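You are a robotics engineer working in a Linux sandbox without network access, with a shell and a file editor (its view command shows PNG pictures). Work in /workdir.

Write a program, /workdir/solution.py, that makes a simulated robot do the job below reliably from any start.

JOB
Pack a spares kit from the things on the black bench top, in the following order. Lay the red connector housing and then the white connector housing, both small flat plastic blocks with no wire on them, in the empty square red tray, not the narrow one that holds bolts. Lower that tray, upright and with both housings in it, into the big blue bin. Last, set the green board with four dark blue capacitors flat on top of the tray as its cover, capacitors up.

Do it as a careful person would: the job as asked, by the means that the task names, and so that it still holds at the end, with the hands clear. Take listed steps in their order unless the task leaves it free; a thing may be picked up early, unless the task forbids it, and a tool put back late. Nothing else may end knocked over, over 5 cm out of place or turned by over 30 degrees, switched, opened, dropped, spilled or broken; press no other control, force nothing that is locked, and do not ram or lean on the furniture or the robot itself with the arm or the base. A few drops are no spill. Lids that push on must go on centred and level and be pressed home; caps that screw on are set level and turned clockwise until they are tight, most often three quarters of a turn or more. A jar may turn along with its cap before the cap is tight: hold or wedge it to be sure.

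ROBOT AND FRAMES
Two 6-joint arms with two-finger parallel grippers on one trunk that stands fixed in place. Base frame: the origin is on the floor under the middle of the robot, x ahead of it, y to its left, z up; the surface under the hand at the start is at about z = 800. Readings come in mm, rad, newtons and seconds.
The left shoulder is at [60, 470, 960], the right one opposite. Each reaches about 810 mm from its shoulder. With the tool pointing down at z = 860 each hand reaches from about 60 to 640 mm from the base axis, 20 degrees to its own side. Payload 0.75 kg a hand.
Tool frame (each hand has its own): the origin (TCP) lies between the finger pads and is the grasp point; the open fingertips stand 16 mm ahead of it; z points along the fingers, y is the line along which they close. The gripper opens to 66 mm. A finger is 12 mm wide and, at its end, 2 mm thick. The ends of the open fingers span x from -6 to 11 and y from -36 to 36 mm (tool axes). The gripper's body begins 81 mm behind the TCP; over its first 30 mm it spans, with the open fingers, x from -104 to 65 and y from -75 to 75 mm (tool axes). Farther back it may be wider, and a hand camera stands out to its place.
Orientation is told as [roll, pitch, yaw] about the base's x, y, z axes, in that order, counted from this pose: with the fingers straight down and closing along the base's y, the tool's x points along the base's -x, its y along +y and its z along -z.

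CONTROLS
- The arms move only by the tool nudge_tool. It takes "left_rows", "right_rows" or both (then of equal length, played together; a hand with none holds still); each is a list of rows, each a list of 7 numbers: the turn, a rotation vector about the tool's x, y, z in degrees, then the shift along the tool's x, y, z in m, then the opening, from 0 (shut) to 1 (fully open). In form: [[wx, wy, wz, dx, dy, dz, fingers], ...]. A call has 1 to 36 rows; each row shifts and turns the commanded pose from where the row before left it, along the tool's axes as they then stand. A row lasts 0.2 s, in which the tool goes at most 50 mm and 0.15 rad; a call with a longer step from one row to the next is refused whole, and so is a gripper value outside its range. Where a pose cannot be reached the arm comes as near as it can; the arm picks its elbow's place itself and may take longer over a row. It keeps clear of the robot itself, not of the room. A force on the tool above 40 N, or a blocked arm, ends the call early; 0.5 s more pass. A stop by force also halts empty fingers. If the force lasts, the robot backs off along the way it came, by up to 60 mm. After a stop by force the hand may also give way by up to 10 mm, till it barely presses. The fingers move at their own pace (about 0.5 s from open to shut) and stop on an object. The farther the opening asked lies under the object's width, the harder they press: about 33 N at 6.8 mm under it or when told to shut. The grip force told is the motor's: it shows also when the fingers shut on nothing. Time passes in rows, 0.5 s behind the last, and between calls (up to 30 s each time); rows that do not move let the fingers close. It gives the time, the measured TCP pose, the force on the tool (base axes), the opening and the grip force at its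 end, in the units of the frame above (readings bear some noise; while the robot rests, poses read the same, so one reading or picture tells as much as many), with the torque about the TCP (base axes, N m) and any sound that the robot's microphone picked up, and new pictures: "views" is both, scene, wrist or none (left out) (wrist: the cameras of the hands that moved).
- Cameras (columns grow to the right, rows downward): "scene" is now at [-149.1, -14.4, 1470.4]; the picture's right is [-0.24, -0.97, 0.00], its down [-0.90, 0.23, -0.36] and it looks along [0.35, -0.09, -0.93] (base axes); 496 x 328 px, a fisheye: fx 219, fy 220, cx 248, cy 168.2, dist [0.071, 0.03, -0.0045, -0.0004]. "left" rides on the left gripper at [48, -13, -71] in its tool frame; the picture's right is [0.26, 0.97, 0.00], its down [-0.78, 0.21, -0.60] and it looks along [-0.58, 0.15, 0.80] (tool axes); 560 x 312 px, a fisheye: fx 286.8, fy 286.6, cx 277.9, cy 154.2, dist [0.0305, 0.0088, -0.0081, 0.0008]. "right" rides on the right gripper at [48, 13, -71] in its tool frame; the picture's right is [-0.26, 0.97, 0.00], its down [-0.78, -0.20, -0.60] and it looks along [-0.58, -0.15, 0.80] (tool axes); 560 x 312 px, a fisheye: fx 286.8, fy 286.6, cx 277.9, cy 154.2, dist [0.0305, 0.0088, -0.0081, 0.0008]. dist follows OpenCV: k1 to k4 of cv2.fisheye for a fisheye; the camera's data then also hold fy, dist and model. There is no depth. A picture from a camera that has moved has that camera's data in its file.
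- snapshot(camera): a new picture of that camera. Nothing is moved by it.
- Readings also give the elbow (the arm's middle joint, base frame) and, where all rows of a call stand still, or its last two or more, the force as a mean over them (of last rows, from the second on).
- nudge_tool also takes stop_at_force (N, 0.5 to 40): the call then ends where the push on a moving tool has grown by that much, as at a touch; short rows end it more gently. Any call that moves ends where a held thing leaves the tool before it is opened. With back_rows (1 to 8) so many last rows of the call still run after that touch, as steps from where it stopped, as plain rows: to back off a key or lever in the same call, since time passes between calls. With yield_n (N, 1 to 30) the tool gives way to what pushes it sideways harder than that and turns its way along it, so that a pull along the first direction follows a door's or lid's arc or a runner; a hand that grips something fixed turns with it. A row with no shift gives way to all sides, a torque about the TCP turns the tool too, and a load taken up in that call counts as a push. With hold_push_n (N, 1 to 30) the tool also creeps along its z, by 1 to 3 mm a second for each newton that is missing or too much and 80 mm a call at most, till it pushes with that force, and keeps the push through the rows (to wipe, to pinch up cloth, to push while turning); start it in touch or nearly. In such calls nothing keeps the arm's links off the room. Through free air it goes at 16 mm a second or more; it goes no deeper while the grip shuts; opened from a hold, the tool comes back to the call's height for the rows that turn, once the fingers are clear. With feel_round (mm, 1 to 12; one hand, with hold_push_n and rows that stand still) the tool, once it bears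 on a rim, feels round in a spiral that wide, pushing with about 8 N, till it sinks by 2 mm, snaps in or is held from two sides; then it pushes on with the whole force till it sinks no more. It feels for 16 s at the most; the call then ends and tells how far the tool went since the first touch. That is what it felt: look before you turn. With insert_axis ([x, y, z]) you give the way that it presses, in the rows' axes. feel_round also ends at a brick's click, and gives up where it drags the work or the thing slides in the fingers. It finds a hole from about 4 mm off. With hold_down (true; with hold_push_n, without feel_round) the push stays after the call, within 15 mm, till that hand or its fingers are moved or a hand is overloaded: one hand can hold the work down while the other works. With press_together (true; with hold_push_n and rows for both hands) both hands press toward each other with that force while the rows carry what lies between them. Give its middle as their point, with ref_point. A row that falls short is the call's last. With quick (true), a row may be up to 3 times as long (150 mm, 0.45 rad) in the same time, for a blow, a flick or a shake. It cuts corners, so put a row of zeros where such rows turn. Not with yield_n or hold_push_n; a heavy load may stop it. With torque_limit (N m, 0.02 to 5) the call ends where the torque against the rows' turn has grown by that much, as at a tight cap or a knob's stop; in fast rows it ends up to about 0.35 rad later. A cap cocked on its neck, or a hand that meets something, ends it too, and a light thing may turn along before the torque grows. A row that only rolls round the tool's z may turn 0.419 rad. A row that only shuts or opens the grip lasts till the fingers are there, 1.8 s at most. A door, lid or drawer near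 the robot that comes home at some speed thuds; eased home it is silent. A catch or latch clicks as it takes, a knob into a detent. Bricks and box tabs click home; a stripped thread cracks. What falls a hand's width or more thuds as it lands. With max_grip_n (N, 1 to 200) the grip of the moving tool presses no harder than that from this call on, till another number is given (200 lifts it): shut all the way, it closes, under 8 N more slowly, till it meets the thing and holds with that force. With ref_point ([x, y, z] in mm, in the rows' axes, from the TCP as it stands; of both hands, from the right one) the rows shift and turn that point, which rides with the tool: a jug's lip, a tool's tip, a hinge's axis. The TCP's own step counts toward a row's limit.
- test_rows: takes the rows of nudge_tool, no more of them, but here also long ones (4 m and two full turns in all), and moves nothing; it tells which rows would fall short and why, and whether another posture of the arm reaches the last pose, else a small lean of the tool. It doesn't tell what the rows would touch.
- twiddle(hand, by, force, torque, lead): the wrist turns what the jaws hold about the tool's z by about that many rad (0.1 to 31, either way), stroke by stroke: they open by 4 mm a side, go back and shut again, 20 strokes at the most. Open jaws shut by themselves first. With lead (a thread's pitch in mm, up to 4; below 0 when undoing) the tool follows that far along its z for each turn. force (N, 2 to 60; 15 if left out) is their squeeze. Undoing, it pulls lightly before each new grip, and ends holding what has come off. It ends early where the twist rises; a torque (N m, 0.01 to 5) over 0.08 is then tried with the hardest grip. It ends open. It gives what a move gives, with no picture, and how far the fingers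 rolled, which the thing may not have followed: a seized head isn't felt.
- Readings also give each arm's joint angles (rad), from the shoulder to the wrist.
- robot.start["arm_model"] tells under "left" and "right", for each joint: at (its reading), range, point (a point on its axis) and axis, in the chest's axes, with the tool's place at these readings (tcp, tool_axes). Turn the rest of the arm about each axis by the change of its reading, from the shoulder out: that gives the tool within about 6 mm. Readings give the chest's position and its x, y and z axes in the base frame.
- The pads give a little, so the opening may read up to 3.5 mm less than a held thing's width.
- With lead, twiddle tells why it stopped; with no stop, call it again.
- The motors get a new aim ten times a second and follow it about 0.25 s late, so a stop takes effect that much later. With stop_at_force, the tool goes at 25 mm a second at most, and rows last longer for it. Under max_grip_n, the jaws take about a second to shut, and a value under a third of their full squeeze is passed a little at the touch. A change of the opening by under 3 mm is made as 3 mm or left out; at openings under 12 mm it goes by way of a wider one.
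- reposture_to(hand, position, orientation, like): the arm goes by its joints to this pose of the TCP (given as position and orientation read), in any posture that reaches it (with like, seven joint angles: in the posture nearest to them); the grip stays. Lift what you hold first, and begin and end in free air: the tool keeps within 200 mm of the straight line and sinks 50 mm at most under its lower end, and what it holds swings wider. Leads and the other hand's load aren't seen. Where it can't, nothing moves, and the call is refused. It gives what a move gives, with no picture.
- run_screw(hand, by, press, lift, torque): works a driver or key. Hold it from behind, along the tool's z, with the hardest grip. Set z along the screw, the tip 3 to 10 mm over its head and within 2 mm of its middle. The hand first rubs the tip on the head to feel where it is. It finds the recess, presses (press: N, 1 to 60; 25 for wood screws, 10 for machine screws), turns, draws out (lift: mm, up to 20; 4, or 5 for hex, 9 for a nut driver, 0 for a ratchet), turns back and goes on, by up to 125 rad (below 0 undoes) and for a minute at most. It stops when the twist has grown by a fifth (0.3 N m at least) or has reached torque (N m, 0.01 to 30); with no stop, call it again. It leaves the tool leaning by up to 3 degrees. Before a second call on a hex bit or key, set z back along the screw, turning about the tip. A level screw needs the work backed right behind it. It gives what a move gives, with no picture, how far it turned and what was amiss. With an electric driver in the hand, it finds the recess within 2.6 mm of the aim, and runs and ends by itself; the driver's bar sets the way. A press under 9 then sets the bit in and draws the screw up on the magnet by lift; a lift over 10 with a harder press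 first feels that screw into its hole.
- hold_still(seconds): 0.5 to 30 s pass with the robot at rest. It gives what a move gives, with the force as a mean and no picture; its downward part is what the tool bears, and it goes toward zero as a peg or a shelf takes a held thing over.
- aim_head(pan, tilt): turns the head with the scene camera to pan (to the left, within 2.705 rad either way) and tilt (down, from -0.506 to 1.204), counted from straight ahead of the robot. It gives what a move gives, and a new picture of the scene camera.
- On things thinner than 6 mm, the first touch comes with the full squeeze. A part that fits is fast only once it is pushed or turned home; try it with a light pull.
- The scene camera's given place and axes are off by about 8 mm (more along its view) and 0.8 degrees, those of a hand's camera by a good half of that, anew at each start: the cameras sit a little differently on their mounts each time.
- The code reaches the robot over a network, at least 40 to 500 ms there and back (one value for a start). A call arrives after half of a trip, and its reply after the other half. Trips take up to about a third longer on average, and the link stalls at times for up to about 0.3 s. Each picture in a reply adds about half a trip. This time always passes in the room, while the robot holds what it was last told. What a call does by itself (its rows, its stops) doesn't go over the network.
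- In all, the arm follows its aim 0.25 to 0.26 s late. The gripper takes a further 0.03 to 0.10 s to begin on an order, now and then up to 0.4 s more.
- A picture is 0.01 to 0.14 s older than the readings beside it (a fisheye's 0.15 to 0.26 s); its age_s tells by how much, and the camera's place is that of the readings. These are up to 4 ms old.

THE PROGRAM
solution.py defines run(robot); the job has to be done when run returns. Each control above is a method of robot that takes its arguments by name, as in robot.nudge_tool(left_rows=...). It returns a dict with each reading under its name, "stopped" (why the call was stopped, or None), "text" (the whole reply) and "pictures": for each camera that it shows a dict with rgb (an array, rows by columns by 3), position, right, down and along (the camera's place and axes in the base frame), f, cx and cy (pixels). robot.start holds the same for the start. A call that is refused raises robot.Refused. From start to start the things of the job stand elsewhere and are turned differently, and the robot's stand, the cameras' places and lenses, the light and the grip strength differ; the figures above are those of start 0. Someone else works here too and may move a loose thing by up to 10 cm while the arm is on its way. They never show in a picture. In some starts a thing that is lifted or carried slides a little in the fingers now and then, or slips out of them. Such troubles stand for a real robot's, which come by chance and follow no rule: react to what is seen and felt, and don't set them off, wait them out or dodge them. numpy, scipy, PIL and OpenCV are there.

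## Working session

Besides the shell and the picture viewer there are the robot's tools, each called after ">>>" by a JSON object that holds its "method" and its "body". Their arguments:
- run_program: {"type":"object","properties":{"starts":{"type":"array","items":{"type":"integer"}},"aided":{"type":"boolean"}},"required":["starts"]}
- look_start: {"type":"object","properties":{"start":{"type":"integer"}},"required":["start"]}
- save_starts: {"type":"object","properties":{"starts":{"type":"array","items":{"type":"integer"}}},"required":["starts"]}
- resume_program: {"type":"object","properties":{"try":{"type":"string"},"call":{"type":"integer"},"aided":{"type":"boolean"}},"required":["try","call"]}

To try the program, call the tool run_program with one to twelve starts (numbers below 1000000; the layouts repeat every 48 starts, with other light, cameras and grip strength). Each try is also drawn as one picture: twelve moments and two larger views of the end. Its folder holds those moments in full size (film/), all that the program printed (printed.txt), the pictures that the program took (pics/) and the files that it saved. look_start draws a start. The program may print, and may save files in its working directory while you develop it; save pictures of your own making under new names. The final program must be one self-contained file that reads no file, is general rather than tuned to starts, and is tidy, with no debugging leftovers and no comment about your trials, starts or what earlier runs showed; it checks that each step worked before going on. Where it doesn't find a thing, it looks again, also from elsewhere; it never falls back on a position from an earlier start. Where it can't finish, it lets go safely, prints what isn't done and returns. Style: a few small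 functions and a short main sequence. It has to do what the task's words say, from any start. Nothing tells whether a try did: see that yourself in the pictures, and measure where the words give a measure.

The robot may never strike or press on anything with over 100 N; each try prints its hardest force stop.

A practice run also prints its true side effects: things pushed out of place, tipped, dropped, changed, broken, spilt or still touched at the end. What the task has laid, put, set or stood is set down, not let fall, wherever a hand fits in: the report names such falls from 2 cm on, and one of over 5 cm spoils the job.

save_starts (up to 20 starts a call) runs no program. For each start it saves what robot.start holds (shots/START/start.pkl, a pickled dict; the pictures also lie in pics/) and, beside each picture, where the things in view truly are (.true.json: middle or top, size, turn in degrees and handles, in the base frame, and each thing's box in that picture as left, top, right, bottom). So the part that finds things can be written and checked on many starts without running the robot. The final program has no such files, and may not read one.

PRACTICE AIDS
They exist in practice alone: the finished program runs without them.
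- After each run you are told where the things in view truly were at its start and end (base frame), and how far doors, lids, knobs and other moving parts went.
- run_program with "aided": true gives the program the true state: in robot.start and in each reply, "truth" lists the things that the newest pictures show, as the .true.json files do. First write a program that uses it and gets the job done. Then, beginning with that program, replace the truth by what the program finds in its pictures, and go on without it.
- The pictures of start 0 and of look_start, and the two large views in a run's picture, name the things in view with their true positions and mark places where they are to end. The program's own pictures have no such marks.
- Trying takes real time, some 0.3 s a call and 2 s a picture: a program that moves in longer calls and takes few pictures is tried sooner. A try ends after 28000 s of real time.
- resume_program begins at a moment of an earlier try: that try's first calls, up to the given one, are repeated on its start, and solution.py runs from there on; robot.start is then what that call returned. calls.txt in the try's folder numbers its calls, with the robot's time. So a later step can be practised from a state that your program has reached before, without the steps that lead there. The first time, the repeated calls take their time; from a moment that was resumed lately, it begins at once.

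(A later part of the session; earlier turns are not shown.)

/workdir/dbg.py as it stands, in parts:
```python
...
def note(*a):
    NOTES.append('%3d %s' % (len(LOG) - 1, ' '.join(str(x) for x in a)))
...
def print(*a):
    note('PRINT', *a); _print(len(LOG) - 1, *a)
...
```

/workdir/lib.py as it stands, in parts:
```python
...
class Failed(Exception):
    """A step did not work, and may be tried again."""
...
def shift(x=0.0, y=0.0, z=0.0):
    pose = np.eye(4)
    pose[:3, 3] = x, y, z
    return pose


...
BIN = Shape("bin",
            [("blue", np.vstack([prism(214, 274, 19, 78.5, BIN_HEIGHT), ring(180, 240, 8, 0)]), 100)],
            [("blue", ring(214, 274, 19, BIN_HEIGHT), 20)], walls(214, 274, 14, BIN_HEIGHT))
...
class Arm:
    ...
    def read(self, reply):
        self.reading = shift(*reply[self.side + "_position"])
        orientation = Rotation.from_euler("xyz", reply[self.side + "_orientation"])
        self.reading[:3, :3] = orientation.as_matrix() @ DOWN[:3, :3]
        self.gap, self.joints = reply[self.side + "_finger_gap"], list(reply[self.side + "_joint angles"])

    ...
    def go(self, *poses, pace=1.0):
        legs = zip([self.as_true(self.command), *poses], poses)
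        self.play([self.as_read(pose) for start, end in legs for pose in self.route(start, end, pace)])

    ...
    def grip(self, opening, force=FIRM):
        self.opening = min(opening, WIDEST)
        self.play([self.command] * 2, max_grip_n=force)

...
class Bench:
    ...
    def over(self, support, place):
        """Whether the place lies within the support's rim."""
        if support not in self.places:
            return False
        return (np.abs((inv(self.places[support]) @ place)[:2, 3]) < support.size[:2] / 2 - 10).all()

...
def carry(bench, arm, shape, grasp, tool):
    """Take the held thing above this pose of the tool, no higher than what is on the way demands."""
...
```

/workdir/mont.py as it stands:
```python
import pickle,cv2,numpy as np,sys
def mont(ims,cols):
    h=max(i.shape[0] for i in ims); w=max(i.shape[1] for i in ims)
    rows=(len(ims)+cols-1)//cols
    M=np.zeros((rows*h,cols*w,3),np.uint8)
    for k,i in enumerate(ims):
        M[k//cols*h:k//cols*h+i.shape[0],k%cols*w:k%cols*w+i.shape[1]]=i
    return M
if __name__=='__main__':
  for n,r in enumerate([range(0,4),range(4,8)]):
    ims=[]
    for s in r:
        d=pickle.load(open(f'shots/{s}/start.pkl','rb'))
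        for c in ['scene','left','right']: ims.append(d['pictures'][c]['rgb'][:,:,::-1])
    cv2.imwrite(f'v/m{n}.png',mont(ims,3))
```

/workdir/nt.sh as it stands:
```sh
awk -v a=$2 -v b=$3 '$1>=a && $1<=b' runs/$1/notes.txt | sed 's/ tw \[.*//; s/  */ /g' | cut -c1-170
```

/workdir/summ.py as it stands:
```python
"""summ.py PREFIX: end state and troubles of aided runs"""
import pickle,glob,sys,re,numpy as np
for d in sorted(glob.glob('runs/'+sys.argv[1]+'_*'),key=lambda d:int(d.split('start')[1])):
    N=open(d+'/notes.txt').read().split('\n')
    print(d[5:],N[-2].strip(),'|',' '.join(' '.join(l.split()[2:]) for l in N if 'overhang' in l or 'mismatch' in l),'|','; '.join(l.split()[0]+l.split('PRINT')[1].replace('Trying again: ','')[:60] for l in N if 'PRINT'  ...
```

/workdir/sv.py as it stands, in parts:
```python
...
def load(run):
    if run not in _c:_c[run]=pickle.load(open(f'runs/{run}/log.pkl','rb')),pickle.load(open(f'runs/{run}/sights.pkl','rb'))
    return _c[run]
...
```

>>> {"method": "run_program", "body": {"starts": [22,48,65,2,5,7], "aided": true}}

```text
start 22: the program ran to its end; ended at 411 s after 237 calls; force stops 0; side effects: none; picture: runs/026_start22/film.png
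truly, at the start (base frame, mm): connector housing middle [333.0, 128.0, 804.0], turned 142.0 degrees; red connector tray top [429.0, 86.0, 803.0], turned -92.0 degrees; connector housing middle [332.0, -2.0, 804.0], turned 134.0 degrees; red connector tray middle [429.0, 86.0, 811.0], turned -92.0 degrees; blue rework bin middle [347.0, -348.0, 840.0], turned 135.0 degrees; capacitor board middle [394.0, 282.0, 825.0], turned -164.0 degrees; brass nut middle [540.0, 280.0, 807.0], turned -80.0 degrees; hex bolt middle [545.0, 295.0, 808.0], turned -109.0 degrees; hex bolt middle [560.0, 275.0, 808.0], turned -74.0 degrees; red bolt tray middle [569.0, 288.0, 811.0], turned -91.0 degrees; brass nut middle [569.0, 303.0, 807.0], turned 172.0 degrees; hex bolt middle [580.0, 296.0, 808.0], turned 155.0 degrees; hex bolt middle [595.0, 285.0, 808.0], turned 149.0 degrees; driver bit middle [694.0, -114.0, 818.0], slid to 0.0 (shut 0.0, open 3.0)
truly, at the end (base frame, mm): red connector tray top [316.0, -381.0, 807.0], turned -43.0 degrees; red connector tray middle [316.0, -381.0, 815.0], turned -43.0 degrees; blue rework bin middle [347.0, -348.0, 840.0], turned 135.0 degrees; capacitor board middle [313.0, -381.0, 851.0], turned 138.0 degrees; first spare panel current twisted wires middle [231.0, -716.0, 1015.0]; bare chassis fan rotor middle [434.0, -676.0, 923.0], turned to -0.0 degrees (shut 0.0, open 360.0); front panel middle [230.0, -712.0, 905.0], turned -90.0 degrees; bare chassis breaker toggle middle [435.0, -651.0, 838.0], turned to -25.0 degrees (shut -25.0, open 25.0); first spare panel meter twisted wires middle [290.0, -760.0, 1044.0]; brass nut middle [540.0, 280.0, 807.0], turned -80.0 degrees; hex bolt middle [545.0, 295.0, 808.0], turned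 -109.0 degrees; brass nut middle [569.0, 303.0, 807.0], turned 172.0 degrees; hex bolt middle [560.0, 275.0, 808.0], turned -74.0 degrees; bare chassis middle [428.0, -810.0, 910.0], turned -90.0 degrees; red bolt tray middle [569.0, 288.0, 811.0], turned -91.0 degrees; hex bolt middle [580.0, 296.0, 808.0], turned 155.0 degrees
truly, parts that move: driver bit slides from 0 (shut) to 3 (open) mm: 0 at the start, 0 to 0 on the way, 0 at the end; bare chassis fan rotor turns from 0 (shut) to 360 (open) degrees: -0 at the start, -0 to -0 on the way, -0 at the end; bare chassis breaker toggle turns from -25 (shut) to 25 (open) degrees: -25 at the start, -25 to -25 on the way, -25 at the end; left pallet stop turns from 0 (shut) to 175 (open) degrees: -0 at the start, -0 to -0 on the way, -0 at the end; right pallet stop turns from 0 (shut) to 175 (open) degrees: -0 at the start, -0 to -0 on the way, -0 at the end
141 Trying again: the right arm stopped short: stopped in row 7 (right hand): the held thing left the tool; the commanded pose is now the measured one.

start 48: the program ran to its end; ended at 348 s after 216 calls; force stops 0; side effects: none; picture: runs/026_start48/film.png
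truly, at the start (base frame, mm): connector housing middle [283.0, 168.0, 804.0], turned 25.0 degrees; red connector tray top [508.0, -72.0, 803.0], turned 175.0 degrees; connector housing middle [302.0, 3.0, 804.0], turned 146.0 degrees; red connector tray middle [508.0, -72.0, 811.0], turned 175.0 degrees; blue rework bin middle [403.0, -374.0, 840.0], turned -88.0 degrees; capacitor board middle [432.0, 202.0, 825.0], turned 176.0 degrees
truly, at the end (base frame, mm): red connector tray middle [361.0, -376.0, 815.0], turned 2.0 degrees; blue rework bin middle [403.0, -374.0, 840.0], turned -88.0 degrees; capacitor board middle [362.0, -375.0, 851.0], turned 3.0 degrees; first spare panel lamp wire connector middle [310.0, -638.0, 1009.0], turned -117.0 degrees; first spare panel lamp twisted wires middle [307.0, -672.0, 1002.0]; first spare panel arc force twisted wires middle [315.0, -700.0, 1018.0]; first spare panel current twisted wires middle [281.0, -716.0, 1015.0]; first spare panel current wire connector middle [277.0, -753.0, 1022.0], turned -109.0 degrees; front panel middle [280.0, -712.0, 905.0], turned -90.0 degrees; first spare panel meter twisted wires middle [340.0, -760.0, 1044.0]; bare chassis fan rotor middle [484.0, -676.0, 923.0], turned to -0.0 degrees (shut 0.0, open 360.0); bare chassis breaker toggle middle [485.0, -651.0, 838.0], turned to -25.0 degrees (shut -25.0, open 25.0); brass nut middle [590.0, 280.0, 807.0], turned -80.0 degrees; hex bolt middle [595.0, 295.0, 808.0], turned -109.0 degrees; bare chassis middle [478.0, -810.0, 910.0], turned -90.0 degrees
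truly, parts that move: bare chassis fan rotor turns from 0 (shut) to 360 (open) degrees: -0 at the start, -0 to -0 on the way, -0 at the end; bare chassis breaker toggle turns from -25 (shut) to 25 (open) degrees: -25 at the start, -25 to -25 on the way, -25 at the end; driver bit slides from 0 (shut) to 3 (open) mm: 0 at the start, 0 to 0 on the way, 0 at the end; current knob turns from -135 (shut) to 135 (open) degrees: 0 at the start, 0 to 0 on the way, 0 at the end; right pallet stop turns from 0 (shut) to 175 (open) degrees: -0 at the start, -0 to -0 on the way, -0 at the end; driver direction switch turns from 0 (shut) to 90 (open) degrees: 0 at the start, 0 to 0 on the way, 0 at the end; coupler sleeve slides from 0 (shut) to 4 (open) mm: -0 at the start, -0 to -0 on the way, -0 at the end; left pallet stop turns from 0 (shut) to 175 (open) degrees: -0 at the start, -0 to -0 on the way, -0 at the end

start 65: the program ran to its end; ended at 371 s after 212 calls; force stops 0; side effects: none; picture: runs/026_start65/film.png
truly, at the start (base frame, mm): connector housing middle [348.0, 100.0, 804.0], turned 119.0 degrees; red connector tray top [511.0, 39.0, 803.0], turned -83.0 degrees; connector housing middle [413.0, 19.0, 804.0], turned 143.0 degrees; red connector tray middle [511.0, 39.0, 811.0], turned -83.0 degrees; blue rework bin middle [433.0, -371.0, 840.0], turned -93.0 degrees; capacitor board middle [391.0, 245.0, 825.0], turned -74.0 degrees; hex bolt middle [595.0, 245.0, 808.0], turned -109.0 degrees; hex bolt middle [610.0, 225.0, 808.0], turned -74.0 degrees
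truly, at the end (base frame, mm): red connector tray top [397.0, -368.0, 807.0], turned 86.0 degrees; red connector tray middle [397.0, -368.0, 815.0], turned 86.0 degrees; blue rework bin middle [433.0, -371.0, 840.0], turned -93.0 degrees; capacitor board middle [399.0, -369.0, 851.0], turned 85.0 degrees; first spare panel lamp twisted wires middle [307.0, -722.0, 1002.0]; first spare panel arc force wire connector middle [327.0, -735.0, 1054.0], turned -136.0 degrees; first spare panel arc force twisted wires middle [315.0, -750.0, 1018.0]; first spare panel current twisted wires middle [281.0, -766.0, 1015.0]; front panel middle [280.0, -762.0, 905.0], turned -90.0 degrees; bare chassis fan rotor middle [484.0, -726.0, 923.0], turned to -0.0 degrees (shut 0.0, open 360.0); first spare panel meter twisted wires middle [340.0, -810.0, 1044.0]; hand brush middle [310.0, 820.0, 839.0], turned -86.0 degrees; bare chassis breaker toggle middle [485.0, -701.0, 838.0], turned to -25.0 degrees (shut -25.0, open 25.0); brass nut middle [590.0, 230.0, 807.0], turned -80.0 degrees
truly, parts that move: bare chassis fan rotor turns from 0 (shut) to 360 (open) degrees: -0 at the start, -0 to -0 on the way, -0 at the end; bare chassis breaker toggle turns from -25 (shut) to 25 (open) degrees: -25 at the start, -25 to -25 on the way, -25 at the end; driver bit slides from 0 (shut) to 3 (open) mm: 0 at the start, 0 to 0 on the way, 0 at the end; left pallet stop turns from 0 (shut) to 175 (open) degrees: -0 at the start, -0 to -0 on the way, -0 at the end; right pallet stop turns from 0 (shut) to 175 (open) degrees: -0 at the start, -0 to -0 on the way, -0 at the end; coupler sleeve slides from 0 (shut) to 4 (open) mm: -0 at the start, -0 to -0 on the way, -0 at the end; driver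 direction switch turns from 0 (shut) to 90 (open) degrees: 0 at the start, 0 to 0 on the way, 0 at the end
136 Trying again: the left arm stopped short: stopped in row 6 (left hand): the held thing left the tool; the commanded pose is now the measured one.

start 2: the program ran to its end; ended at 287 s after 185 calls; force stops 0; side effects: none; picture: runs/026_start2/film.png
truly, at the start (base frame, mm): connector housing middle [274.0, 75.0, 804.0], turned 91.0 degrees; red connector tray top [452.0, 71.0, 803.0], turned 14.0 degrees; connector housing middle [217.0, 61.0, 804.0], turned -62.0 degrees; red connector tray middle [452.0, 71.0, 811.0], turned 14.0 degrees; blue rework bin middle [410.0, -335.0, 840.0], turned 79.0 degrees; capacitor board middle [380.0, 341.0, 825.0], turned 100.0 degrees; brass nut middle [540.0, 280.0, 807.0], turned -80.0 degrees; hex bolt middle [545.0, 295.0, 808.0], turned -109.0 degrees; hex bolt middle [560.0, 275.0, 808.0], turned -74.0 degrees; red bolt tray middle [569.0, 288.0, 811.0], turned -91.0 degrees; brass nut middle [569.0, 303.0, 807.0], turned 172.0 degrees; hex bolt middle [580.0, 296.0, 808.0], turned 155.0 degrees; sleeved lead connector middle [612.0, 139.0, 803.0], turned 162.0 degrees; hex bolt middle [595.0, 285.0, 808.0], turned 149.0 degrees; red lead middle [689.0, 146.0, 817.0]
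truly, at the end (base frame, mm): red connector tray top [373.0, -325.0, 807.0], turned 169.0 degrees; red connector tray middle [373.0, -325.0, 815.0], turned 169.0 degrees; blue rework bin middle [410.0, -335.0, 840.0], turned 79.0 degrees; capacitor board middle [374.0, -326.0, 851.0], turned 169.0 degrees; first spare panel lamp wire connector middle [260.0, -638.0, 1009.0], turned -117.0 degrees; first spare panel lamp twisted wires middle [257.0, -672.0, 1002.0]; first spare panel arc force wire connector middle [277.0, -685.0, 1054.0], turned -136.0 degrees; first spare panel arc force twisted wires middle [265.0, -700.0, 1018.0]; first spare panel current twisted wires middle [231.0, -716.0, 1015.0]; bare chassis fan rotor middle [434.0, -676.0, 923.0], turned to -0.0 degrees (shut 0.0, open 360.0); front panel middle [230.0, -712.0, 905.0], turned -90.0 degrees; first spare panel meter twisted wires middle [290.0, -760.0, 1044.0]; bare chassis breaker toggle middle [435.0, -651.0, 838.0], turned to -25.0 degrees (shut -25.0, open 25.0); brass nut middle [540.0, 280.0, 807.0], turned -80.0 degrees; hex bolt middle [545.0, 295.0, 808.0], turned -109.0 degrees; brass nut middle [569.0, 303.0, 807.0], turned 172.0 degrees
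truly, parts that move: bare chassis fan rotor turns from 0 (shut) to 360 (open) degrees: -0 at the start, -0 to -0 on the way, -0 at the end; bare chassis breaker toggle turns from -25 (shut) to 25 (open) degrees: -25 at the start, -25 to -25 on the way, -25 at the end; driver bit slides from 0 (shut) to 3 (open) mm: 0 at the start, 0 to 0 on the way, 0 at the end; left pallet stop turns from 0 (shut) to 175 (open) degrees: -0 at the start, -0 to -0 on the way, -0 at the end; right pallet stop turns from 0 (shut) to 175 (open) degrees: -0 at the start, -0 to -0 on the way, -0 at the end; driver direction switch turns from 0 (shut) to 90 (open) degrees: 0 at the start, 0 to 0 on the way, 0 at the end; coupler sleeve slides from 0 (shut) to 4 (open) mm: -0 at the start, -0 to -0 on the way, -0 at the end

start 5: the program ran to its end; ended at 310 s after 194 calls; force stops 0; side effects: none; picture: runs/026_start5/film.png
truly, at the start (base frame, mm): connector housing middle [318.0, -59.0, 804.0], turned 125.0 degrees; red connector tray top [443.0, 22.0, 803.0], turned -97.0 degrees; connector housing middle [323.0, 46.0, 804.0], turned -64.0 degrees; red connector tray middle [443.0, 22.0, 811.0], turned -97.0 degrees; blue rework bin middle [477.0, -246.0, 840.0], turned -173.0 degrees; capacitor board middle [460.0, 362.0, 825.0], turned 146.0 degrees
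truly, at the end (base frame, mm): connector housing middle [478.0, -295.0, 812.0], turned 54.0 degrees; red connector tray top [488.0, -278.0, 807.0], turned -171.0 degrees; connector housing middle [496.0, -260.0, 812.0], turned -86.0 degrees; red connector tray middle [488.0, -278.0, 815.0], turned -171.0 degrees; blue rework bin middle [477.0, -246.0, 840.0], turned -173.0 degrees; capacitor board middle [488.0, -277.0, 851.0], turned 11.0 degrees; first spare panel lamp twisted wires middle [307.0, -672.0, 1002.0]; first spare panel arc force twisted wires middle [315.0, -700.0, 1018.0]; first spare panel current twisted wires middle [281.0, -716.0, 1015.0]; first spare panel current wire connector middle [277.0, -753.0, 1022.0], turned -109.0 degrees; front panel middle [280.0, -712.0, 905.0], turned -90.0 degrees; first spare panel meter twisted wires middle [340.0, -760.0, 1044.0]; bare chassis fan rotor middle [484.0, -676.0, 923.0], turned to -0.0 degrees (shut 0.0, open 360.0); bare chassis breaker toggle middle [485.0, -651.0, 838.0], turned to -25.0 degrees (shut -25.0, open 25.0); brass nut middle [590.0, 280.0, 807.0], turned -80.0 degrees; hex bolt middle [595.0, 295.0, 808.0], turned -109.0 degrees
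truly, parts that move: bare chassis fan rotor turns from 0 (shut) to 360 (open) degrees: -0 at the start, -0 to -0 on the way, -0 at the end; bare chassis breaker toggle turns from -25 (shut) to 25 (open) degrees: -25 at the start, -25 to -25 on the way, -25 at the end; right pallet stop turns from 0 (shut) to 175 (open) degrees: -0 at the start, -0 to -0 on the way, -0 at the end; driver bit slides from 0 (shut) to 3 (open) mm: 0 at the start, 0 to 0 on the way, 0 at the end; current knob turns from -135 (shut) to 135 (open) degrees: 0 at the start, 0 to 0 on the way, 0 at the end; left pallet stop turns from 0 (shut) to 175 (open) degrees: -0 at the start, -0 to -0 on the way, -0 at the end; driver direction switch turns from 0 (shut) to 90 (open) degrees: 0 at the start, 0 to 0 on the way, 0 at the end; coupler sleeve slides from 0 (shut) to 4 (open) mm: -0 at the start, -0 to -0 on the way, -0 at the end

start 7: the program ran to its end; ended at 248 s after 168 calls; force stops 0; side effects: none; picture: runs/026_start7/film.png
truly, at the start (base frame, mm): connector housing middle [370.0, -101.0, 804.0], turned 66.0 degrees; red connector tray top [478.0, -81.0, 803.0], turned 169.0 degrees; connector housing middle [311.0, -71.0, 804.0], turned 6.0 degrees; red connector tray middle [478.0, -81.0, 811.0], turned 169.0 degrees; blue rework bin middle [377.0, -357.0, 840.0], turned -66.0 degrees; capacitor board middle [432.0, 81.0, 825.0], turned 6.0 degrees; first spare panel lamp wire connector middle [310.0, -688.0, 1009.0], turned -117.0 degrees; first spare panel lamp twisted wires middle [307.0, -722.0, 1002.0]; first spare panel arc force wire connector middle [328.0, -735.0, 1054.0], turned -136.0 degrees; first spare panel arc force twisted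 wires middle [315.0, -749.0, 1018.0]; first spare panel current twisted wires middle [281.0, -766.0, 1015.0]
truly, at the end (base frame, mm): red connector tray top [341.0, -367.0, 807.0], turned 22.0 degrees; red connector tray middle [341.0, -367.0, 815.0], turned 22.0 degrees; blue rework bin middle [378.0, -357.0, 840.0], turned -66.0 degrees; capacitor board middle [340.0, -368.0, 851.0], turned 23.0 degrees; first spare panel arc force wire connector middle [328.0, -735.0, 1054.0], turned -136.0 degrees; first spare panel arc force twisted wires middle [315.0, -749.0, 1018.0]; first spare panel current twisted wires middle [281.0, -766.0, 1015.0]; front panel middle [280.0, -762.0, 905.0], turned -90.0 degrees; bare chassis fan rotor middle [484.0, -726.0, 923.0], turned to -0.0 degrees (shut 0.0, open 360.0); bare chassis breaker toggle middle [485.0, -701.0, 838.0], turned to -25.0 degrees (shut -25.0, open 25.0); first spare panel meter twisted wires middle [340.0, -810.0, 1044.0]; hand brush middle [310.0, 820.0, 839.0], turned -86.0 degrees
truly, parts that move: bare chassis fan rotor turns from 0 (shut) to 360 (open) degrees: -0 at the start, -0 to -0 on the way, -0 at the end; bare chassis breaker toggle turns from -25 (shut) to 25 (open) degrees: -25 at the start, -25 to -25 on the way, -25 at the end; driver bit slides from 0 (shut) to 3 (open) mm: 0 at the start, 0 to 0 on the way, 0 at the end; current knob turns from -135 (shut) to 135 (open) degrees: 0 at the start, 0 to 0 on the way, 0 at the end; right pallet stop turns from 0 (shut) to 175 (open) degrees: -0 at the start, -0 to -0 on the way, -0 at the end; coupler sleeve slides from 0 (shut) to 4 (open) mm: -0 at the start, -0 to -0 on the way, -0 at the end
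```

```bash
cd /workdir && python3 summ.py 026; for s in 22 48; do echo == $s; grep -n "PICK\|tray.*err\|board.*err" runs/026_start$s/notes.txt | sed 's/ tw \[.*//; s/  */ /g' | cut -d: -f2- | cut -c1-150 | tail -16; done
```

```text
026_start2 185 END t 286.5 cpu 24 | 0.06 0.04 0.04 0.03 [0. 0.] |  | NONE [] 
026_start5 194 END t 309.9 cpu 17 | 0.07 0.01 0.06 0.04 [ 0. -1.1] |  | NONE [] 
026_start7 168 END t 247.5 cpu 18 | 0.04 0.02 0.01 0.02 [0. 0.] |  | NONE [] 
026_start22 237 END t 410.4 cpu 26 | 0.03 0.02 0.18 0.01 [ 0. -2.1] | 141 the right arm stopped short: stopped in row 7 (right hand): | NONE [] 
026_start48 216 END t 348.4 cpu 37 | 0.07 0.01 0.02 0.02 [ 0. -0.1] |  | NONE [] 
026_start65 212 END t 370.6 cpu 20 | 0.03 0.03 0.03 0.02 [0. 1.1] | 136 the left arm stopped short: stopped in row 6 (left hand): t | NONE [] 
== 22
132 sight r tray r0 first 1.00/0.38 best 1.00/0.38 at [321.9 16.4 803.6] yaw -2.6 tilt 0.4 moved 0.5 err [ 6.9 -5.6] -0.6
147 sight l tray r130 first 1.00/0.97 best 1.00/0.97 at [317.5 29.3 800. ] yaw -3.7 tilt 0.0 moved 13.6 err [-4.5 -8.7] 0.3
151 sight l tray r130 first 1.00/0.91 best 1.00/0.91 at [317.1 29.5 800. ] yaw -3.6 tilt 0.0 moved 0.4 err [-4.9 -8.5] 0.4
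151 PICK right tray grasp [5] lean 21 open 26 t 249.5
155 sight r tray r0 first 1.00/0.39 best 1.00/0.39 at [323.1 31.8 802.4] yaw -5.9 tilt 0.9 moved 6.5 err [ 1.1 -6.2] -1.9
178 sight r tray r130 first 1.00/0.97 best 1.00/0.97 at [ 312.9 -372.9 804. ] yaw 137.1 tilt 0.0 moved 7.7 err [-3.1 8.1] 0.1
182 sight l board r130 first 0.97/0.84 best 0.97/0.84 at [395.8 275.6 800. ] yaw -163.6 tilt 0.0 moved 0.6 err [ 1.8 -6.4] 0.4
182 PICK left board grasp [3] lean 0 open 66.0 t 310.0
185 sight l board r0 first 0.95/0.57 best 0.95/0.57 at [394. 274.8 799. ] yaw -163.3 tilt 0.6 moved 1.9 err [-0. -7.2] 0.7
202 sight l board r130 first 0.95/0.86 best 0.95/0.86 at [314.8 18.8 800. ] yaw 90.5 tilt 0.0 moved 3.2 err [-3.2 -8.2] 0.5
205 sight r tray r130 first 1.00/0.94 best 1.00/0.94 at [ 312.2 -372.6 804. ] yaw 137.2 tilt 0.0 moved 1.6 err [-3.8 8.4] 0.2
209 sight l board r130 first 0.94/0.85 best 0.94/0.85 at [315. 18.6 800. ] yaw 90.5 tilt 0.0 moved 0.2 err [-3. -8.4] 0.5
213 sight r tray r0 first 1.00/0.53 best 1.00/0.53 at [ 316.2 -376.4 803.6] yaw 135.3 tilt 0.2 moved 5.5 err [0.2 4.6] -1.7
213 PICK right board grasp [9] lean 0 open 66.0 t 372.0
217 sight r board r0 first 0.93/0.53 best 0.93/0.53 at [318.9 20.3 801. ] yaw 90.1 tilt 0.0 moved 4.3 err [ 0.9 -6.7] 0.1
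236 sight r board r130 first 0.83/0.83 best 0.86/0.83 at [ 308.5 -374.4 826. ] yaw 139.0 tilt 0.0 moved 4.0 err [-4.5 6.6] 1.0
== 48
113 sight r tray r130 first 1.00/0.96 best 1.00/0.96 at [508.6 -67.7 800. ] yaw 176.0 tilt 0.0 moved 2.2 err [-1.4 5.3] 0.0
117 sight r tray r130 first 1.00/0.96 best 1.00/0.96 at [508.7 -66.9 800. ] yaw 175.9 tilt 0.0 moved 0.8 err [-1.3 6.1] -0.1
117 PICK right tray grasp [15] lean 21 open 26 t 199.3
120 sight r tray r0 first 1.00/0.42 best 1.00/0.42 at [506. -65.1 798.8] yaw 177.2 tilt 0.5 moved 3.3 err [-4. 7.9] 1.2
143 sight r tray r130 first 1.00/1.00 best 1.00/1.00 at [ 362.6 -375. 804. ] yaw 2.6 tilt 0.0 moved 1.8 err [1.6 1. ] 0.6
148 sight l board r130 first 0.93/0.84 best 0.94/0.84 at [437.6 205.4 800. ] yaw 177.9 tilt 0.0 moved 0.6 err [5.6 3.4] 1.9
148 PICK left board grasp [9] lean 0 open 66.0 t 247.4
151 sight l board r0 first 0.95/0.69 best 0.95/0.69 at [433.4 206.9 799.9] yaw 177.5 tilt 0.4 moved 4.4 err [1.4 4.9] 1.5
174 sight l board r130 first 0.85/0.86 best 0.86/0.86 at [347.5 19.2 800. ] yaw 90.8 tilt 0.0 moved 5.3 err [8.5 7.2] 1.8
177 sight r tray r130 first 1.00/1.00 best 1.00/1.00 at [ 363.6 -373.8 804. ] yaw 2.8 tilt 0.0 moved 1.8 err [2.6 2.2] 0.8
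182 sight l board r130 first 0.89/0.86 best 0.90/0.86 at [347.2 17.7 800. ] yaw 90.9 tilt 0.0 moved 1.6 err [8.2 5.7] 1.9
186 sight r tray r0 first 1.00/0.66 best 1.00/0.66 at [ 363.6 -373.5 803.1] yaw 2.8 tilt 0.2 moved 0.3 err [2.6 2.5] 0.8
186 PICK right board grasp [0] lean 0 open 66.0 t 308.5
190 sight r board r0 first 0.93/0.74 best 0.93/0.74 at [337.8 19.5 796.5] yaw 89.3 tilt 0.5 moved 9.6 err [-1.2 7.5] 0.3
194 sight r board r0 first 0.92/0.72 best 0.92/0.72 at [338. 19.9 796.5] yaw 89.3 tilt 0.5 moved 0.4 err [-1. 7.9] 0.3
214 sight r board r130 first 0.97/0.90 best 0.97/0.90 at [ 364.4 -372.4 826. ] yaw 3.8 tilt 0.0 moved 2.1 err [2.4 2.6] 0.8
```

```bash
cd /workdir && cat > ex8.py <<'E'

# ---- induced drops, to exercise the recovery
DROPS = %s
_set_down = set_down
def set_down(bench, arm, shape, grasp, goal, slack):
    for d in DROPS:
        if d[0] == shape.name and bench.over(BIN, goal):
            DROPS.remove(d)
            carry(bench, arm, shape, grasp, shift(*d[1]) @ goal @ grasp.pose)
            if d[2]: arm.go(shift(*d[1]) @ shift(z=d[2]) @ goal @ grasp.pose, pace=0.5)
            arm.grip(grasp.release); note('INDUCED DROP')
            raise Failed('induced drop')
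    return _set_down(bench, arm, shape, grasp, goal, slack)
E
python3 - <<'E'
open('/workdir/solution.py','w').write(open('/workdir/lib.py').read()+open('/workdir/dbg.py').read()+open('/workdir/ex8.py').read()%"[('tray',(0,0),0),('board',(9,14),35)]")
E
```

```text
(no output)
```

>>> {"method": "run_program", "body": {"starts": [1,3,4,6], "aided": true}}

```text
start 1: the program ran to its end; ended at 555 s after 303 calls; force stops 0; side effects: none; picture: runs/027_start1/film.png
truly, at the start (base frame, mm): connector housing middle [280.0, -57.0, 804.0], turned 178.0 degrees; red connector tray top [472.0, 87.0, 803.0], turned -74.0 degrees; connector housing middle [275.0, 52.0, 804.0], turned 146.0 degrees; red connector tray middle [472.0, 87.0, 811.0], turned -74.0 degrees; blue rework bin middle [369.0, -328.0, 840.0], turned 83.0 degrees; capacitor board middle [317.0, 246.0, 825.0], turned 22.0 degrees; brass nut middle [540.0, 280.0, 807.0], turned -80.0 degrees; hex bolt middle [545.0, 295.0, 808.0], turned -109.0 degrees; hex bolt middle [560.0, 275.0, 808.0], turned -74.0 degrees; red bolt tray middle [569.0, 288.0, 811.0], turned -91.0 degrees
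truly, at the end (base frame, mm): red connector tray top [332.0, -318.0, 807.0], turned -99.0 degrees; red connector tray middle [332.0, -318.0, 815.0], turned -99.0 degrees; blue rework bin middle [369.0, -328.0, 840.0], turned 83.0 degrees; capacitor board middle [330.0, -318.0, 851.0], turned 82.0 degrees; first spare panel lamp wire connector middle [260.0, -638.0, 1009.0], turned -117.0 degrees; first spare panel lamp twisted wires middle [257.0, -672.0, 1002.0]; first spare panel arc force wire connector middle [277.0, -685.0, 1054.0], turned -136.0 degrees; first spare panel arc force twisted wires middle [265.0, -700.0, 1018.0]; first spare panel current twisted wires middle [231.0, -716.0, 1015.0]; bare chassis fan rotor middle [434.0, -676.0, 923.0], turned to -0.0 degrees (shut 0.0, open 360.0); front panel middle [230.0, -712.0, 905.0], turned -90.0 degrees; first spare panel meter twisted wires middle [290.0, -760.0, 1044.0]; bare chassis breaker toggle middle [435.0, -651.0, 838.0], turned to -25.0 degrees (shut -25.0, open 25.0); brass nut middle [540.0, 280.0, 807.0], turned -80.0 degrees; hex bolt middle [545.0, 295.0, 808.0], turned -109.0 degrees; brass nut middle [569.0, 303.0, 807.0], turned 172.0 degrees
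truly, parts that move: bare chassis fan rotor turns from 0 (shut) to 360 (open) degrees: -0 at the start, -0 to -0 on the way, -0 at the end; bare chassis breaker toggle turns from -25 (shut) to 25 (open) degrees: -25 at the start, -25 to -25 on the way, -25 at the end; driver bit slides from 0 (shut) to 3 (open) mm: 0 at the start, 0 to 0 on the way, 0 at the end; left pallet stop turns from 0 (shut) to 175 (open) degrees: -0 at the start, -0 to -0 on the way, -0 at the end; breaker toggle turns from -25 (shut) to 25 (open) degrees: -25 at the start, -25 to -25 on the way, -25 at the end; fan rotor turns from 0 (shut) to 360 (open) degrees: -0 at the start, -0 to -0 on the way, -0 at the end; right pallet stop turns from 0 (shut) to 175 (open) degrees: -0 at the start, -0 to -0 on the way, -0 at the end; driver direction switch turns from 0 (shut) to 90 (open) degrees: 0 at the start, 0 to 0 on the way, 0 at the end
131 Trying again: induced drop.
232 Trying again: induced drop.

start 3: the program ran to its end; ended at 453 s after 259 calls; force stops 0; side effects: capacitor board was let fall 2 cm into its place; picture: runs/027_start3/film.png
truly, at the start (base frame, mm): connector housing middle [425.0, 178.0, 804.0], turned -22.0 degrees; red connector tray top [461.0, 23.0, 803.0], turned -47.0 degrees; connector housing middle [346.0, 88.0, 804.0], turned -23.0 degrees; red connector tray middle [461.0, 23.0, 811.0], turned -47.0 degrees; blue rework bin middle [445.0, -321.0, 840.0], turned 118.0 degrees; capacitor board middle [314.0, 318.0, 825.0], turned 9.0 degrees; brass nut middle [540.0, 280.0, 807.0], turned -80.0 degrees; hex bolt middle [545.0, 295.0, 808.0], turned -109.0 degrees; hex bolt middle [560.0, 275.0, 808.0], turned -74.0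 degrees; red bolt tray middle [569.0, 288.0, 811.0], turned -91.0 degrees; brass nut middle [569.0, 303.0, 807.0], turned 172.0 degrees; hex bolt middle [580.0, 296.0, 808.0], turned 155.0 degrees
truly, at the end (base frame, mm): red connector tray top [415.0, -339.0, 807.0], turned 118.0 degrees; red connector tray middle [415.0, -339.0, 815.0], turned 118.0 degrees; blue rework bin middle [445.0, -321.0, 840.0], turned 118.0 degrees; capacitor board middle [424.0, -328.0, 851.0], turned 120.0 degrees; first spare panel lamp wire connector middle [260.0, -638.0, 1009.0], turned -117.0 degrees; first spare panel lamp twisted wires middle [257.0, -672.0, 1002.0]; first spare panel arc force wire connector middle [277.0, -685.0, 1054.0], turned -136.0 degrees; first spare panel arc force twisted wires middle [265.0, -700.0, 1018.0]; first spare panel current twisted wires middle [231.0, -716.0, 1015.0]; bare chassis fan rotor middle [434.0, -676.0, 923.0], turned to -0.0 degrees (shut 0.0, open 360.0); front panel middle [230.0, -712.0, 905.0], turned -90.0 degrees; first spare panel meter twisted wires middle [290.0, -760.0, 1044.0]; hex bolt middle [545.0, 295.0, 808.0], turned -109.0 degrees; brass nut middle [569.0, 303.0, 807.0], turned 172.0 degrees; hex bolt middle [560.0, 275.0, 808.0], turned -74.0 degrees; red bolt tray middle [569.0, 288.0, 811.0], turned -91.0 degrees
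truly, parts that move: bare chassis fan rotor turns from 0 (shut) to 360 (open) degrees: -0 at the start, -0 to -0 on the way, -0 at the end; bare chassis breaker toggle turns from -25 (shut) to 25 (open) degrees: -25 at the start, -25 to -25 on the way, -25 at the end; driver bit slides from 0 (shut) to 3 (open) mm: 0 at the start, 0 to 0 on the way, 0 at the end; left pallet stop turns from 0 (shut) to 175 (open) degrees: -0 at the start, -0 to -0 on the way, -0 at the end; right pallet stop turns from 0 (shut) to 175 (open) degrees: -0 at the start, -0 to -0 on the way, -0 at the end; driver direction switch turns from 0 (shut) to 90 (open) degrees: 0 at the start, 0 to 0 on the way, 0 at the end; coupler sleeve slides from 0 (shut) to 4 (open) mm: -0 at the start, -0 to -0 on the way, -0 at the end; current knob turns from -135 (shut) to 135 (open) degrees: 0 at the start, 0 to 0 on the way, 0 at the end
102 Trying again: induced drop.
130 Trying again: the right arm stopped short: stopped in row 7 (right hand): the held thing left the tool; the commanded pose is now the measured one.
224 Trying again: induced drop.
258 Giving up: the board is not to be found.
259 Not done: the board is not laid in its place.

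start 4: the program ran to its end; ended at 422 s after 277 calls; force stops 0; side effects: none; picture: runs/027_start4/film.png
truly, at the start (base frame, mm): connector housing middle [305.0, 60.0, 804.0], turned -30.0 degrees; red connector tray top [411.0, -32.0, 803.0], turned -57.0 degrees; connector housing middle [313.0, 109.0, 804.0], turned -58.0 degrees; red connector tray middle [411.0, -32.0, 811.0], turned -57.0 degrees; blue rework bin middle [339.0, -272.0, 840.0], turned 91.0 degrees; capacitor board middle [437.0, 153.0, 825.0], turned -13.0 degrees; brass nut middle [540.0, 280.0, 807.0], turned -80.0 degrees; hex bolt middle [545.0, 295.0, 808.0], turned -109.0 degrees; hex bolt middle [560.0, 275.0, 808.0], turned -74.0 degrees; driver bit middle [694.0, -114.0, 818.0], slid to 0.0 (shut 0.0, open 3.0); red bolt tray middle [569.0, 288.0, 811.0], turned -91.0 degrees; brass nut middle [569.0, 303.0, 807.0], turned 172.0 degrees; hex bolt middle [580.0, 296.0, 808.0], turned 155.0 degrees; current knob middle [787.0, -196.0, 960.0], turned to 0.0 degrees (shut -135.0, open 135.0); hex bolt middle [595.0, 285.0, 808.0], turned 149.0 degrees
truly, at the end (base frame, mm): red connector tray top [303.0, -276.0, 807.0], turned 92.0 degrees; red connector tray middle [303.0, -276.0, 815.0], turned 92.0 degrees; blue rework bin middle [339.0, -272.0, 840.0], turned 91.0 degrees; capacitor board middle [304.0, -275.0, 851.0], turned 93.0 degrees; first spare panel lamp wire connector middle [260.0, -638.0, 1009.0], turned -117.0 degrees; first spare panel lamp twisted wires middle [257.0, -672.0, 1002.0]; first spare panel arc force wire connector middle [277.0, -685.0, 1054.0], turned -136.0 degrees; first spare panel arc force twisted wires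 middle [265.0, -700.0, 1018.0]; first spare panel current twisted wires middle [231.0, -716.0, 1015.0]; bare chassis fan rotor middle [434.0, -676.0, 923.0], turned to -0.0 degrees (shut 0.0, open 360.0); front panel middle [230.0, -712.0, 905.0], turned -90.0 degrees; first spare panel meter twisted wires middle [290.0, -760.0, 1044.0]; brass nut middle [540.0, 280.0, 807.0], turned -80.0 degrees; hex bolt middle [545.0, 295.0, 808.0], turned -109.0 degrees; brass nut middle [569.0, 303.0, 807.0], turned 172.0 degrees; hex bolt middle [560.0, 275.0, 808.0], turned -74.0 degrees
truly, parts that move: driver bit slides from 0 (shut) to 3 (open) mm: 0 at the start, 0 to 0 on the way, 0 at the end; current knob turns from -135 (shut) to 135 (open) degrees: 0 at the start, 0 to 0 on the way, 0 at the end; bare chassis fan rotor turns from 0 (shut) to 360 (open) degrees: -0 at the start, -0 to -0 on the way, -0 at the end; bare chassis breaker toggle turns from -25 (shut) to 25 (open) degrees: -25 at the start, -25 to -25 on the way, -25 at the end; right pallet stop turns from 0 (shut) to 175 (open) degrees: -0 at the start, -0 to -0 on the way, -0 at the end
113 Trying again: induced drop.
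206 Trying again: induced drop.

start 6: the program ran to its end; ended at 548 s after 313 calls; force stops 0; side effects: none; picture: runs/027_start6/film.png
truly, at the start (base frame, mm): connector housing middle [399.0, 54.0, 804.0], turned -99.0 degrees; red connector tray top [481.0, -62.0, 803.0], turned 39.0 degrees; connector housing middle [320.0, -121.0, 804.0], turned -87.0 degrees; red connector tray middle [481.0, -62.0, 811.0], turned 39.0 degrees; blue rework bin middle [381.0, -361.0, 840.0], turned -147.0 degrees; capacitor board middle [460.0, 340.0, 825.0], turned 63.0 degrees; first spare panel lamp wire connector middle [310.0, -638.0, 1009.0], turned -117.0 degrees; first spare panel lamp twisted wires middle [307.0, -672.0, 1002.0]
truly, at the end (base frame, mm): red connector tray top [393.0, -389.0, 807.0], turned -59.0 degrees; red connector tray middle [393.0, -389.0, 815.0], turned -59.0 degrees; blue rework bin middle [381.0, -361.0, 840.0], turned -147.0 degrees; capacitor board middle [394.0, -389.0, 851.0], turned -57.0 degrees; first spare panel lamp twisted wires middle [307.0, -672.0, 1002.0]; first spare panel arc force twisted wires middle [315.0, -699.0, 1018.0]; first spare panel current twisted wires middle [281.0, -716.0, 1015.0]; first spare panel current wire connector middle [277.0, -752.0, 1022.0], turned -109.0 degrees; front panel middle [280.0, -712.0, 905.0], turned -90.0 degrees; first spare panel meter twisted wires middle [340.0, -760.0, 1044.0]; bare chassis fan rotor middle [484.0, -676.0, 923.0], turned to -0.0 degrees (shut 0.0, open 360.0); bare chassis breaker toggle middle [485.0, -651.0, 838.0], turned to -25.0 degrees (shut -25.0, open 25.0); brass nut middle [590.0, 280.0, 807.0], turned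 -80.0 degrees; hex bolt middle [595.0, 295.0, 808.0], turned -109.0 degrees; bare chassis middle [478.0, -810.0, 910.0], turned -90.0 degrees
truly, parts that move: bare chassis fan rotor turns from 0 (shut) to 360 (open) degrees: -0 at the start, -0 to -0 on the way, -0 at the end; bare chassis breaker toggle turns from -25 (shut) to 25 (open) degrees: -25 at the start, -25 to -25 on the way, -25 at the end; driver bit slides from 0 (shut) to 3 (open) mm: 0 at the start, 0 to 0 on the way, 0 at the end; current knob turns from -135 (shut) to 135 (open) degrees: 0 at the start, 0 to 0 on the way, 0 at the end; right pallet stop turns from 0 (shut) to 175 (open) degrees: -0 at the start, -0 to -0 on the way, -0 at the end; driver direction switch turns from 0 (shut) to 90 (open) degrees: 0 at the start, 0 to 0 on the way, 0 at the end; coupler sleeve slides from 0 (shut) to 4 (open) mm: -0 at the start, -0 to -0 on the way, -0 at the end
114 Trying again: induced drop.
162 Trying again: the board is not where it was.
235 Trying again: induced drop.
```

```bash
cd /workdir && sh nt.sh 027_start3 222 260 | head -30; cat sv.py | head -30; ls runs/027_start3/pics | tail -22 | tr '\n' ' '
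```

```text
223 grip 66.0 gap 66.0 force 0.1
223 INDUCED DROP
224 grip 66.0 gap 66.0 force 0.0
224 PRINT Trying again: induced drop.
227 sight r bin r130 first 1.00/0.54 best 1.00/0.54 at [ 447.5 -318.7 800. ] yaw 117.3 tilt 0.0 moved 2.8 err [2.5 2.3] -0.7
230 sight l board r130 first 0.00/0.86 best 0.00/0.86 NONE
235 sight r board r130 first 0.05/0.90 best 0.43/0.47 NONE
237 sight r board r130 first 0.09/0.92 best 0.22/0.31 NONE
239 sight r board r130 first 0.11/0.80 best 0.41/0.56 NONE
241 sight r board r130 first 0.06/0.86 best 0.36/0.90 NONE
243 sight r board r130 first 0.08/0.75 best 0.08/0.75 NONE
245 sight r board r130 first 0.00/0.85 best 0.00/0.85 NONE
248 sight l board r130 first 0.10/0.95 best 0.10/0.95 NONE
250 sight l board r130 first 0.00/1.00 best 0.00/1.00 NONE
252 sight l board r130 first 0.06/0.98 best 0.18/0.38 NONE
254 sight l board r130 first 0.03/1.00 best 0.22/0.35 NONE
256 sight l board r130 first 0.11/0.93 best 0.11/0.93 NONE
258 sight l board r130 first 0.00/0.91 best 0.11/0.40 NONE
258 PRINT Giving up: the board is not to be found.
259 PRINT Not done: the board is not laid in its place.
259 END t 452.8 cpu 38
"""sv.py RUN:idx[,idx] ... [z=zoom] [c=cols]: draw the best fit of these sights"""
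from lib import *
import pickle,sys
from mont import mont
SH={s.name:s for s in (RED,WHITE,TRAY,BIN,BOARD)}
_c={}
def load(run):
    if run not in _c:_c[run]=pickle.load(open(f'runs/{run}/log.pkl','rb')),pickle.load(open(f'runs/{run}/sights.pkl','rb'))
    return _c[run]
def rebuild(run,s):
    L,_=load(run)
    class R:start=L[0][2]
    a=Arm(R,s['side']);a.twist,a.rise,a.mount=s['twist'],s['rise'],s['mount'];r=L[s['i']][2];a.read(r)
    if int(run[:3])<=17: a.twist=a.swing(a.reading).T@a.twist@a.swing(a.reading)
    a.play=lambda *x,**k:r
    return a,a.view(s['screens'])
def draw(v,shape,pose,zoom=1,crop=None,tag=''):
    im=v.picture['rgb'][:,:,::-1].copy();im[v.clear<.5]=im[v.clear<.5]*.6+(50,50,0)
    im=cv2.resize(im,None,fx=zoom,fy=zoom,interpolation=cv2.INTER_CUBIC)
    if pose is not None:
        pts,edges,normals,st=match_edges(v,shape,pose,2)
        if len(pts):
            u=v.project(apply(pose,pts));ok=(st>10)&(np.abs(((u-edges)*normals).sum(1))<1.2)
            for p,o in zip(u,ok):cv2.circle(im,tuple(((p+.5)*zoom-.5).round().astype(int)),1 if zoom<3 else 1,(0,255,0) if o else (0,255,255),-1)
        if crop:
            c=((v.project(pose[:3,3])+.5)*zoom).astype(int);im=cv2.getRectSubPix(im,(crop,crop),tuple(map(float,c)))
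    cv2.putText(im,tag,(4,14),0,.5,(0,255,255),1);return im
if __name__=='__main__':
    o=dict(a.split('=') for a in sys.argv[1:] if '=' in a);z=float(o.get('z',1));ims=[]
    for a in sys.argv[1:]:
276_right.json 276_right.png 278_right.json 278_right.png 280_right.json 280_right.png 282_right.json 282_right.png 285_right.json 285_right.png 288_left.json 288_left.png 290_left.json 290_left.png 292_left.json 292_left.png 294_left.json 294_left.png 297_left.json 297_left.png 299_left.json 299_left.png 
```

```bash
cd /workdir && python3 sv.py 027_start3:235,237,239,241 c=2 && python3 - <<'E'
import pickle,numpy as np
np.set_printoptions(suppress=True,precision=0)
for s in pickle.load(open('/workdir/runs/027_start3/sights.pkl','rb')):
    if 229<s['i']<246: print(s['i'],s['guess'][:3,3],s['level'])
E
```

```text
230 [337.  26. 798.] 800.0
235 [ 280. -400.  800.] 800.0
237 [ 480. -400.  800.] 804.0
239 [ 280. -240.  800.] 800.0
241 [ 480. -240.  800.] 804.0
243 [280. -80. 800.] 800.0
245 [480. -80. 800.] 800.0
```

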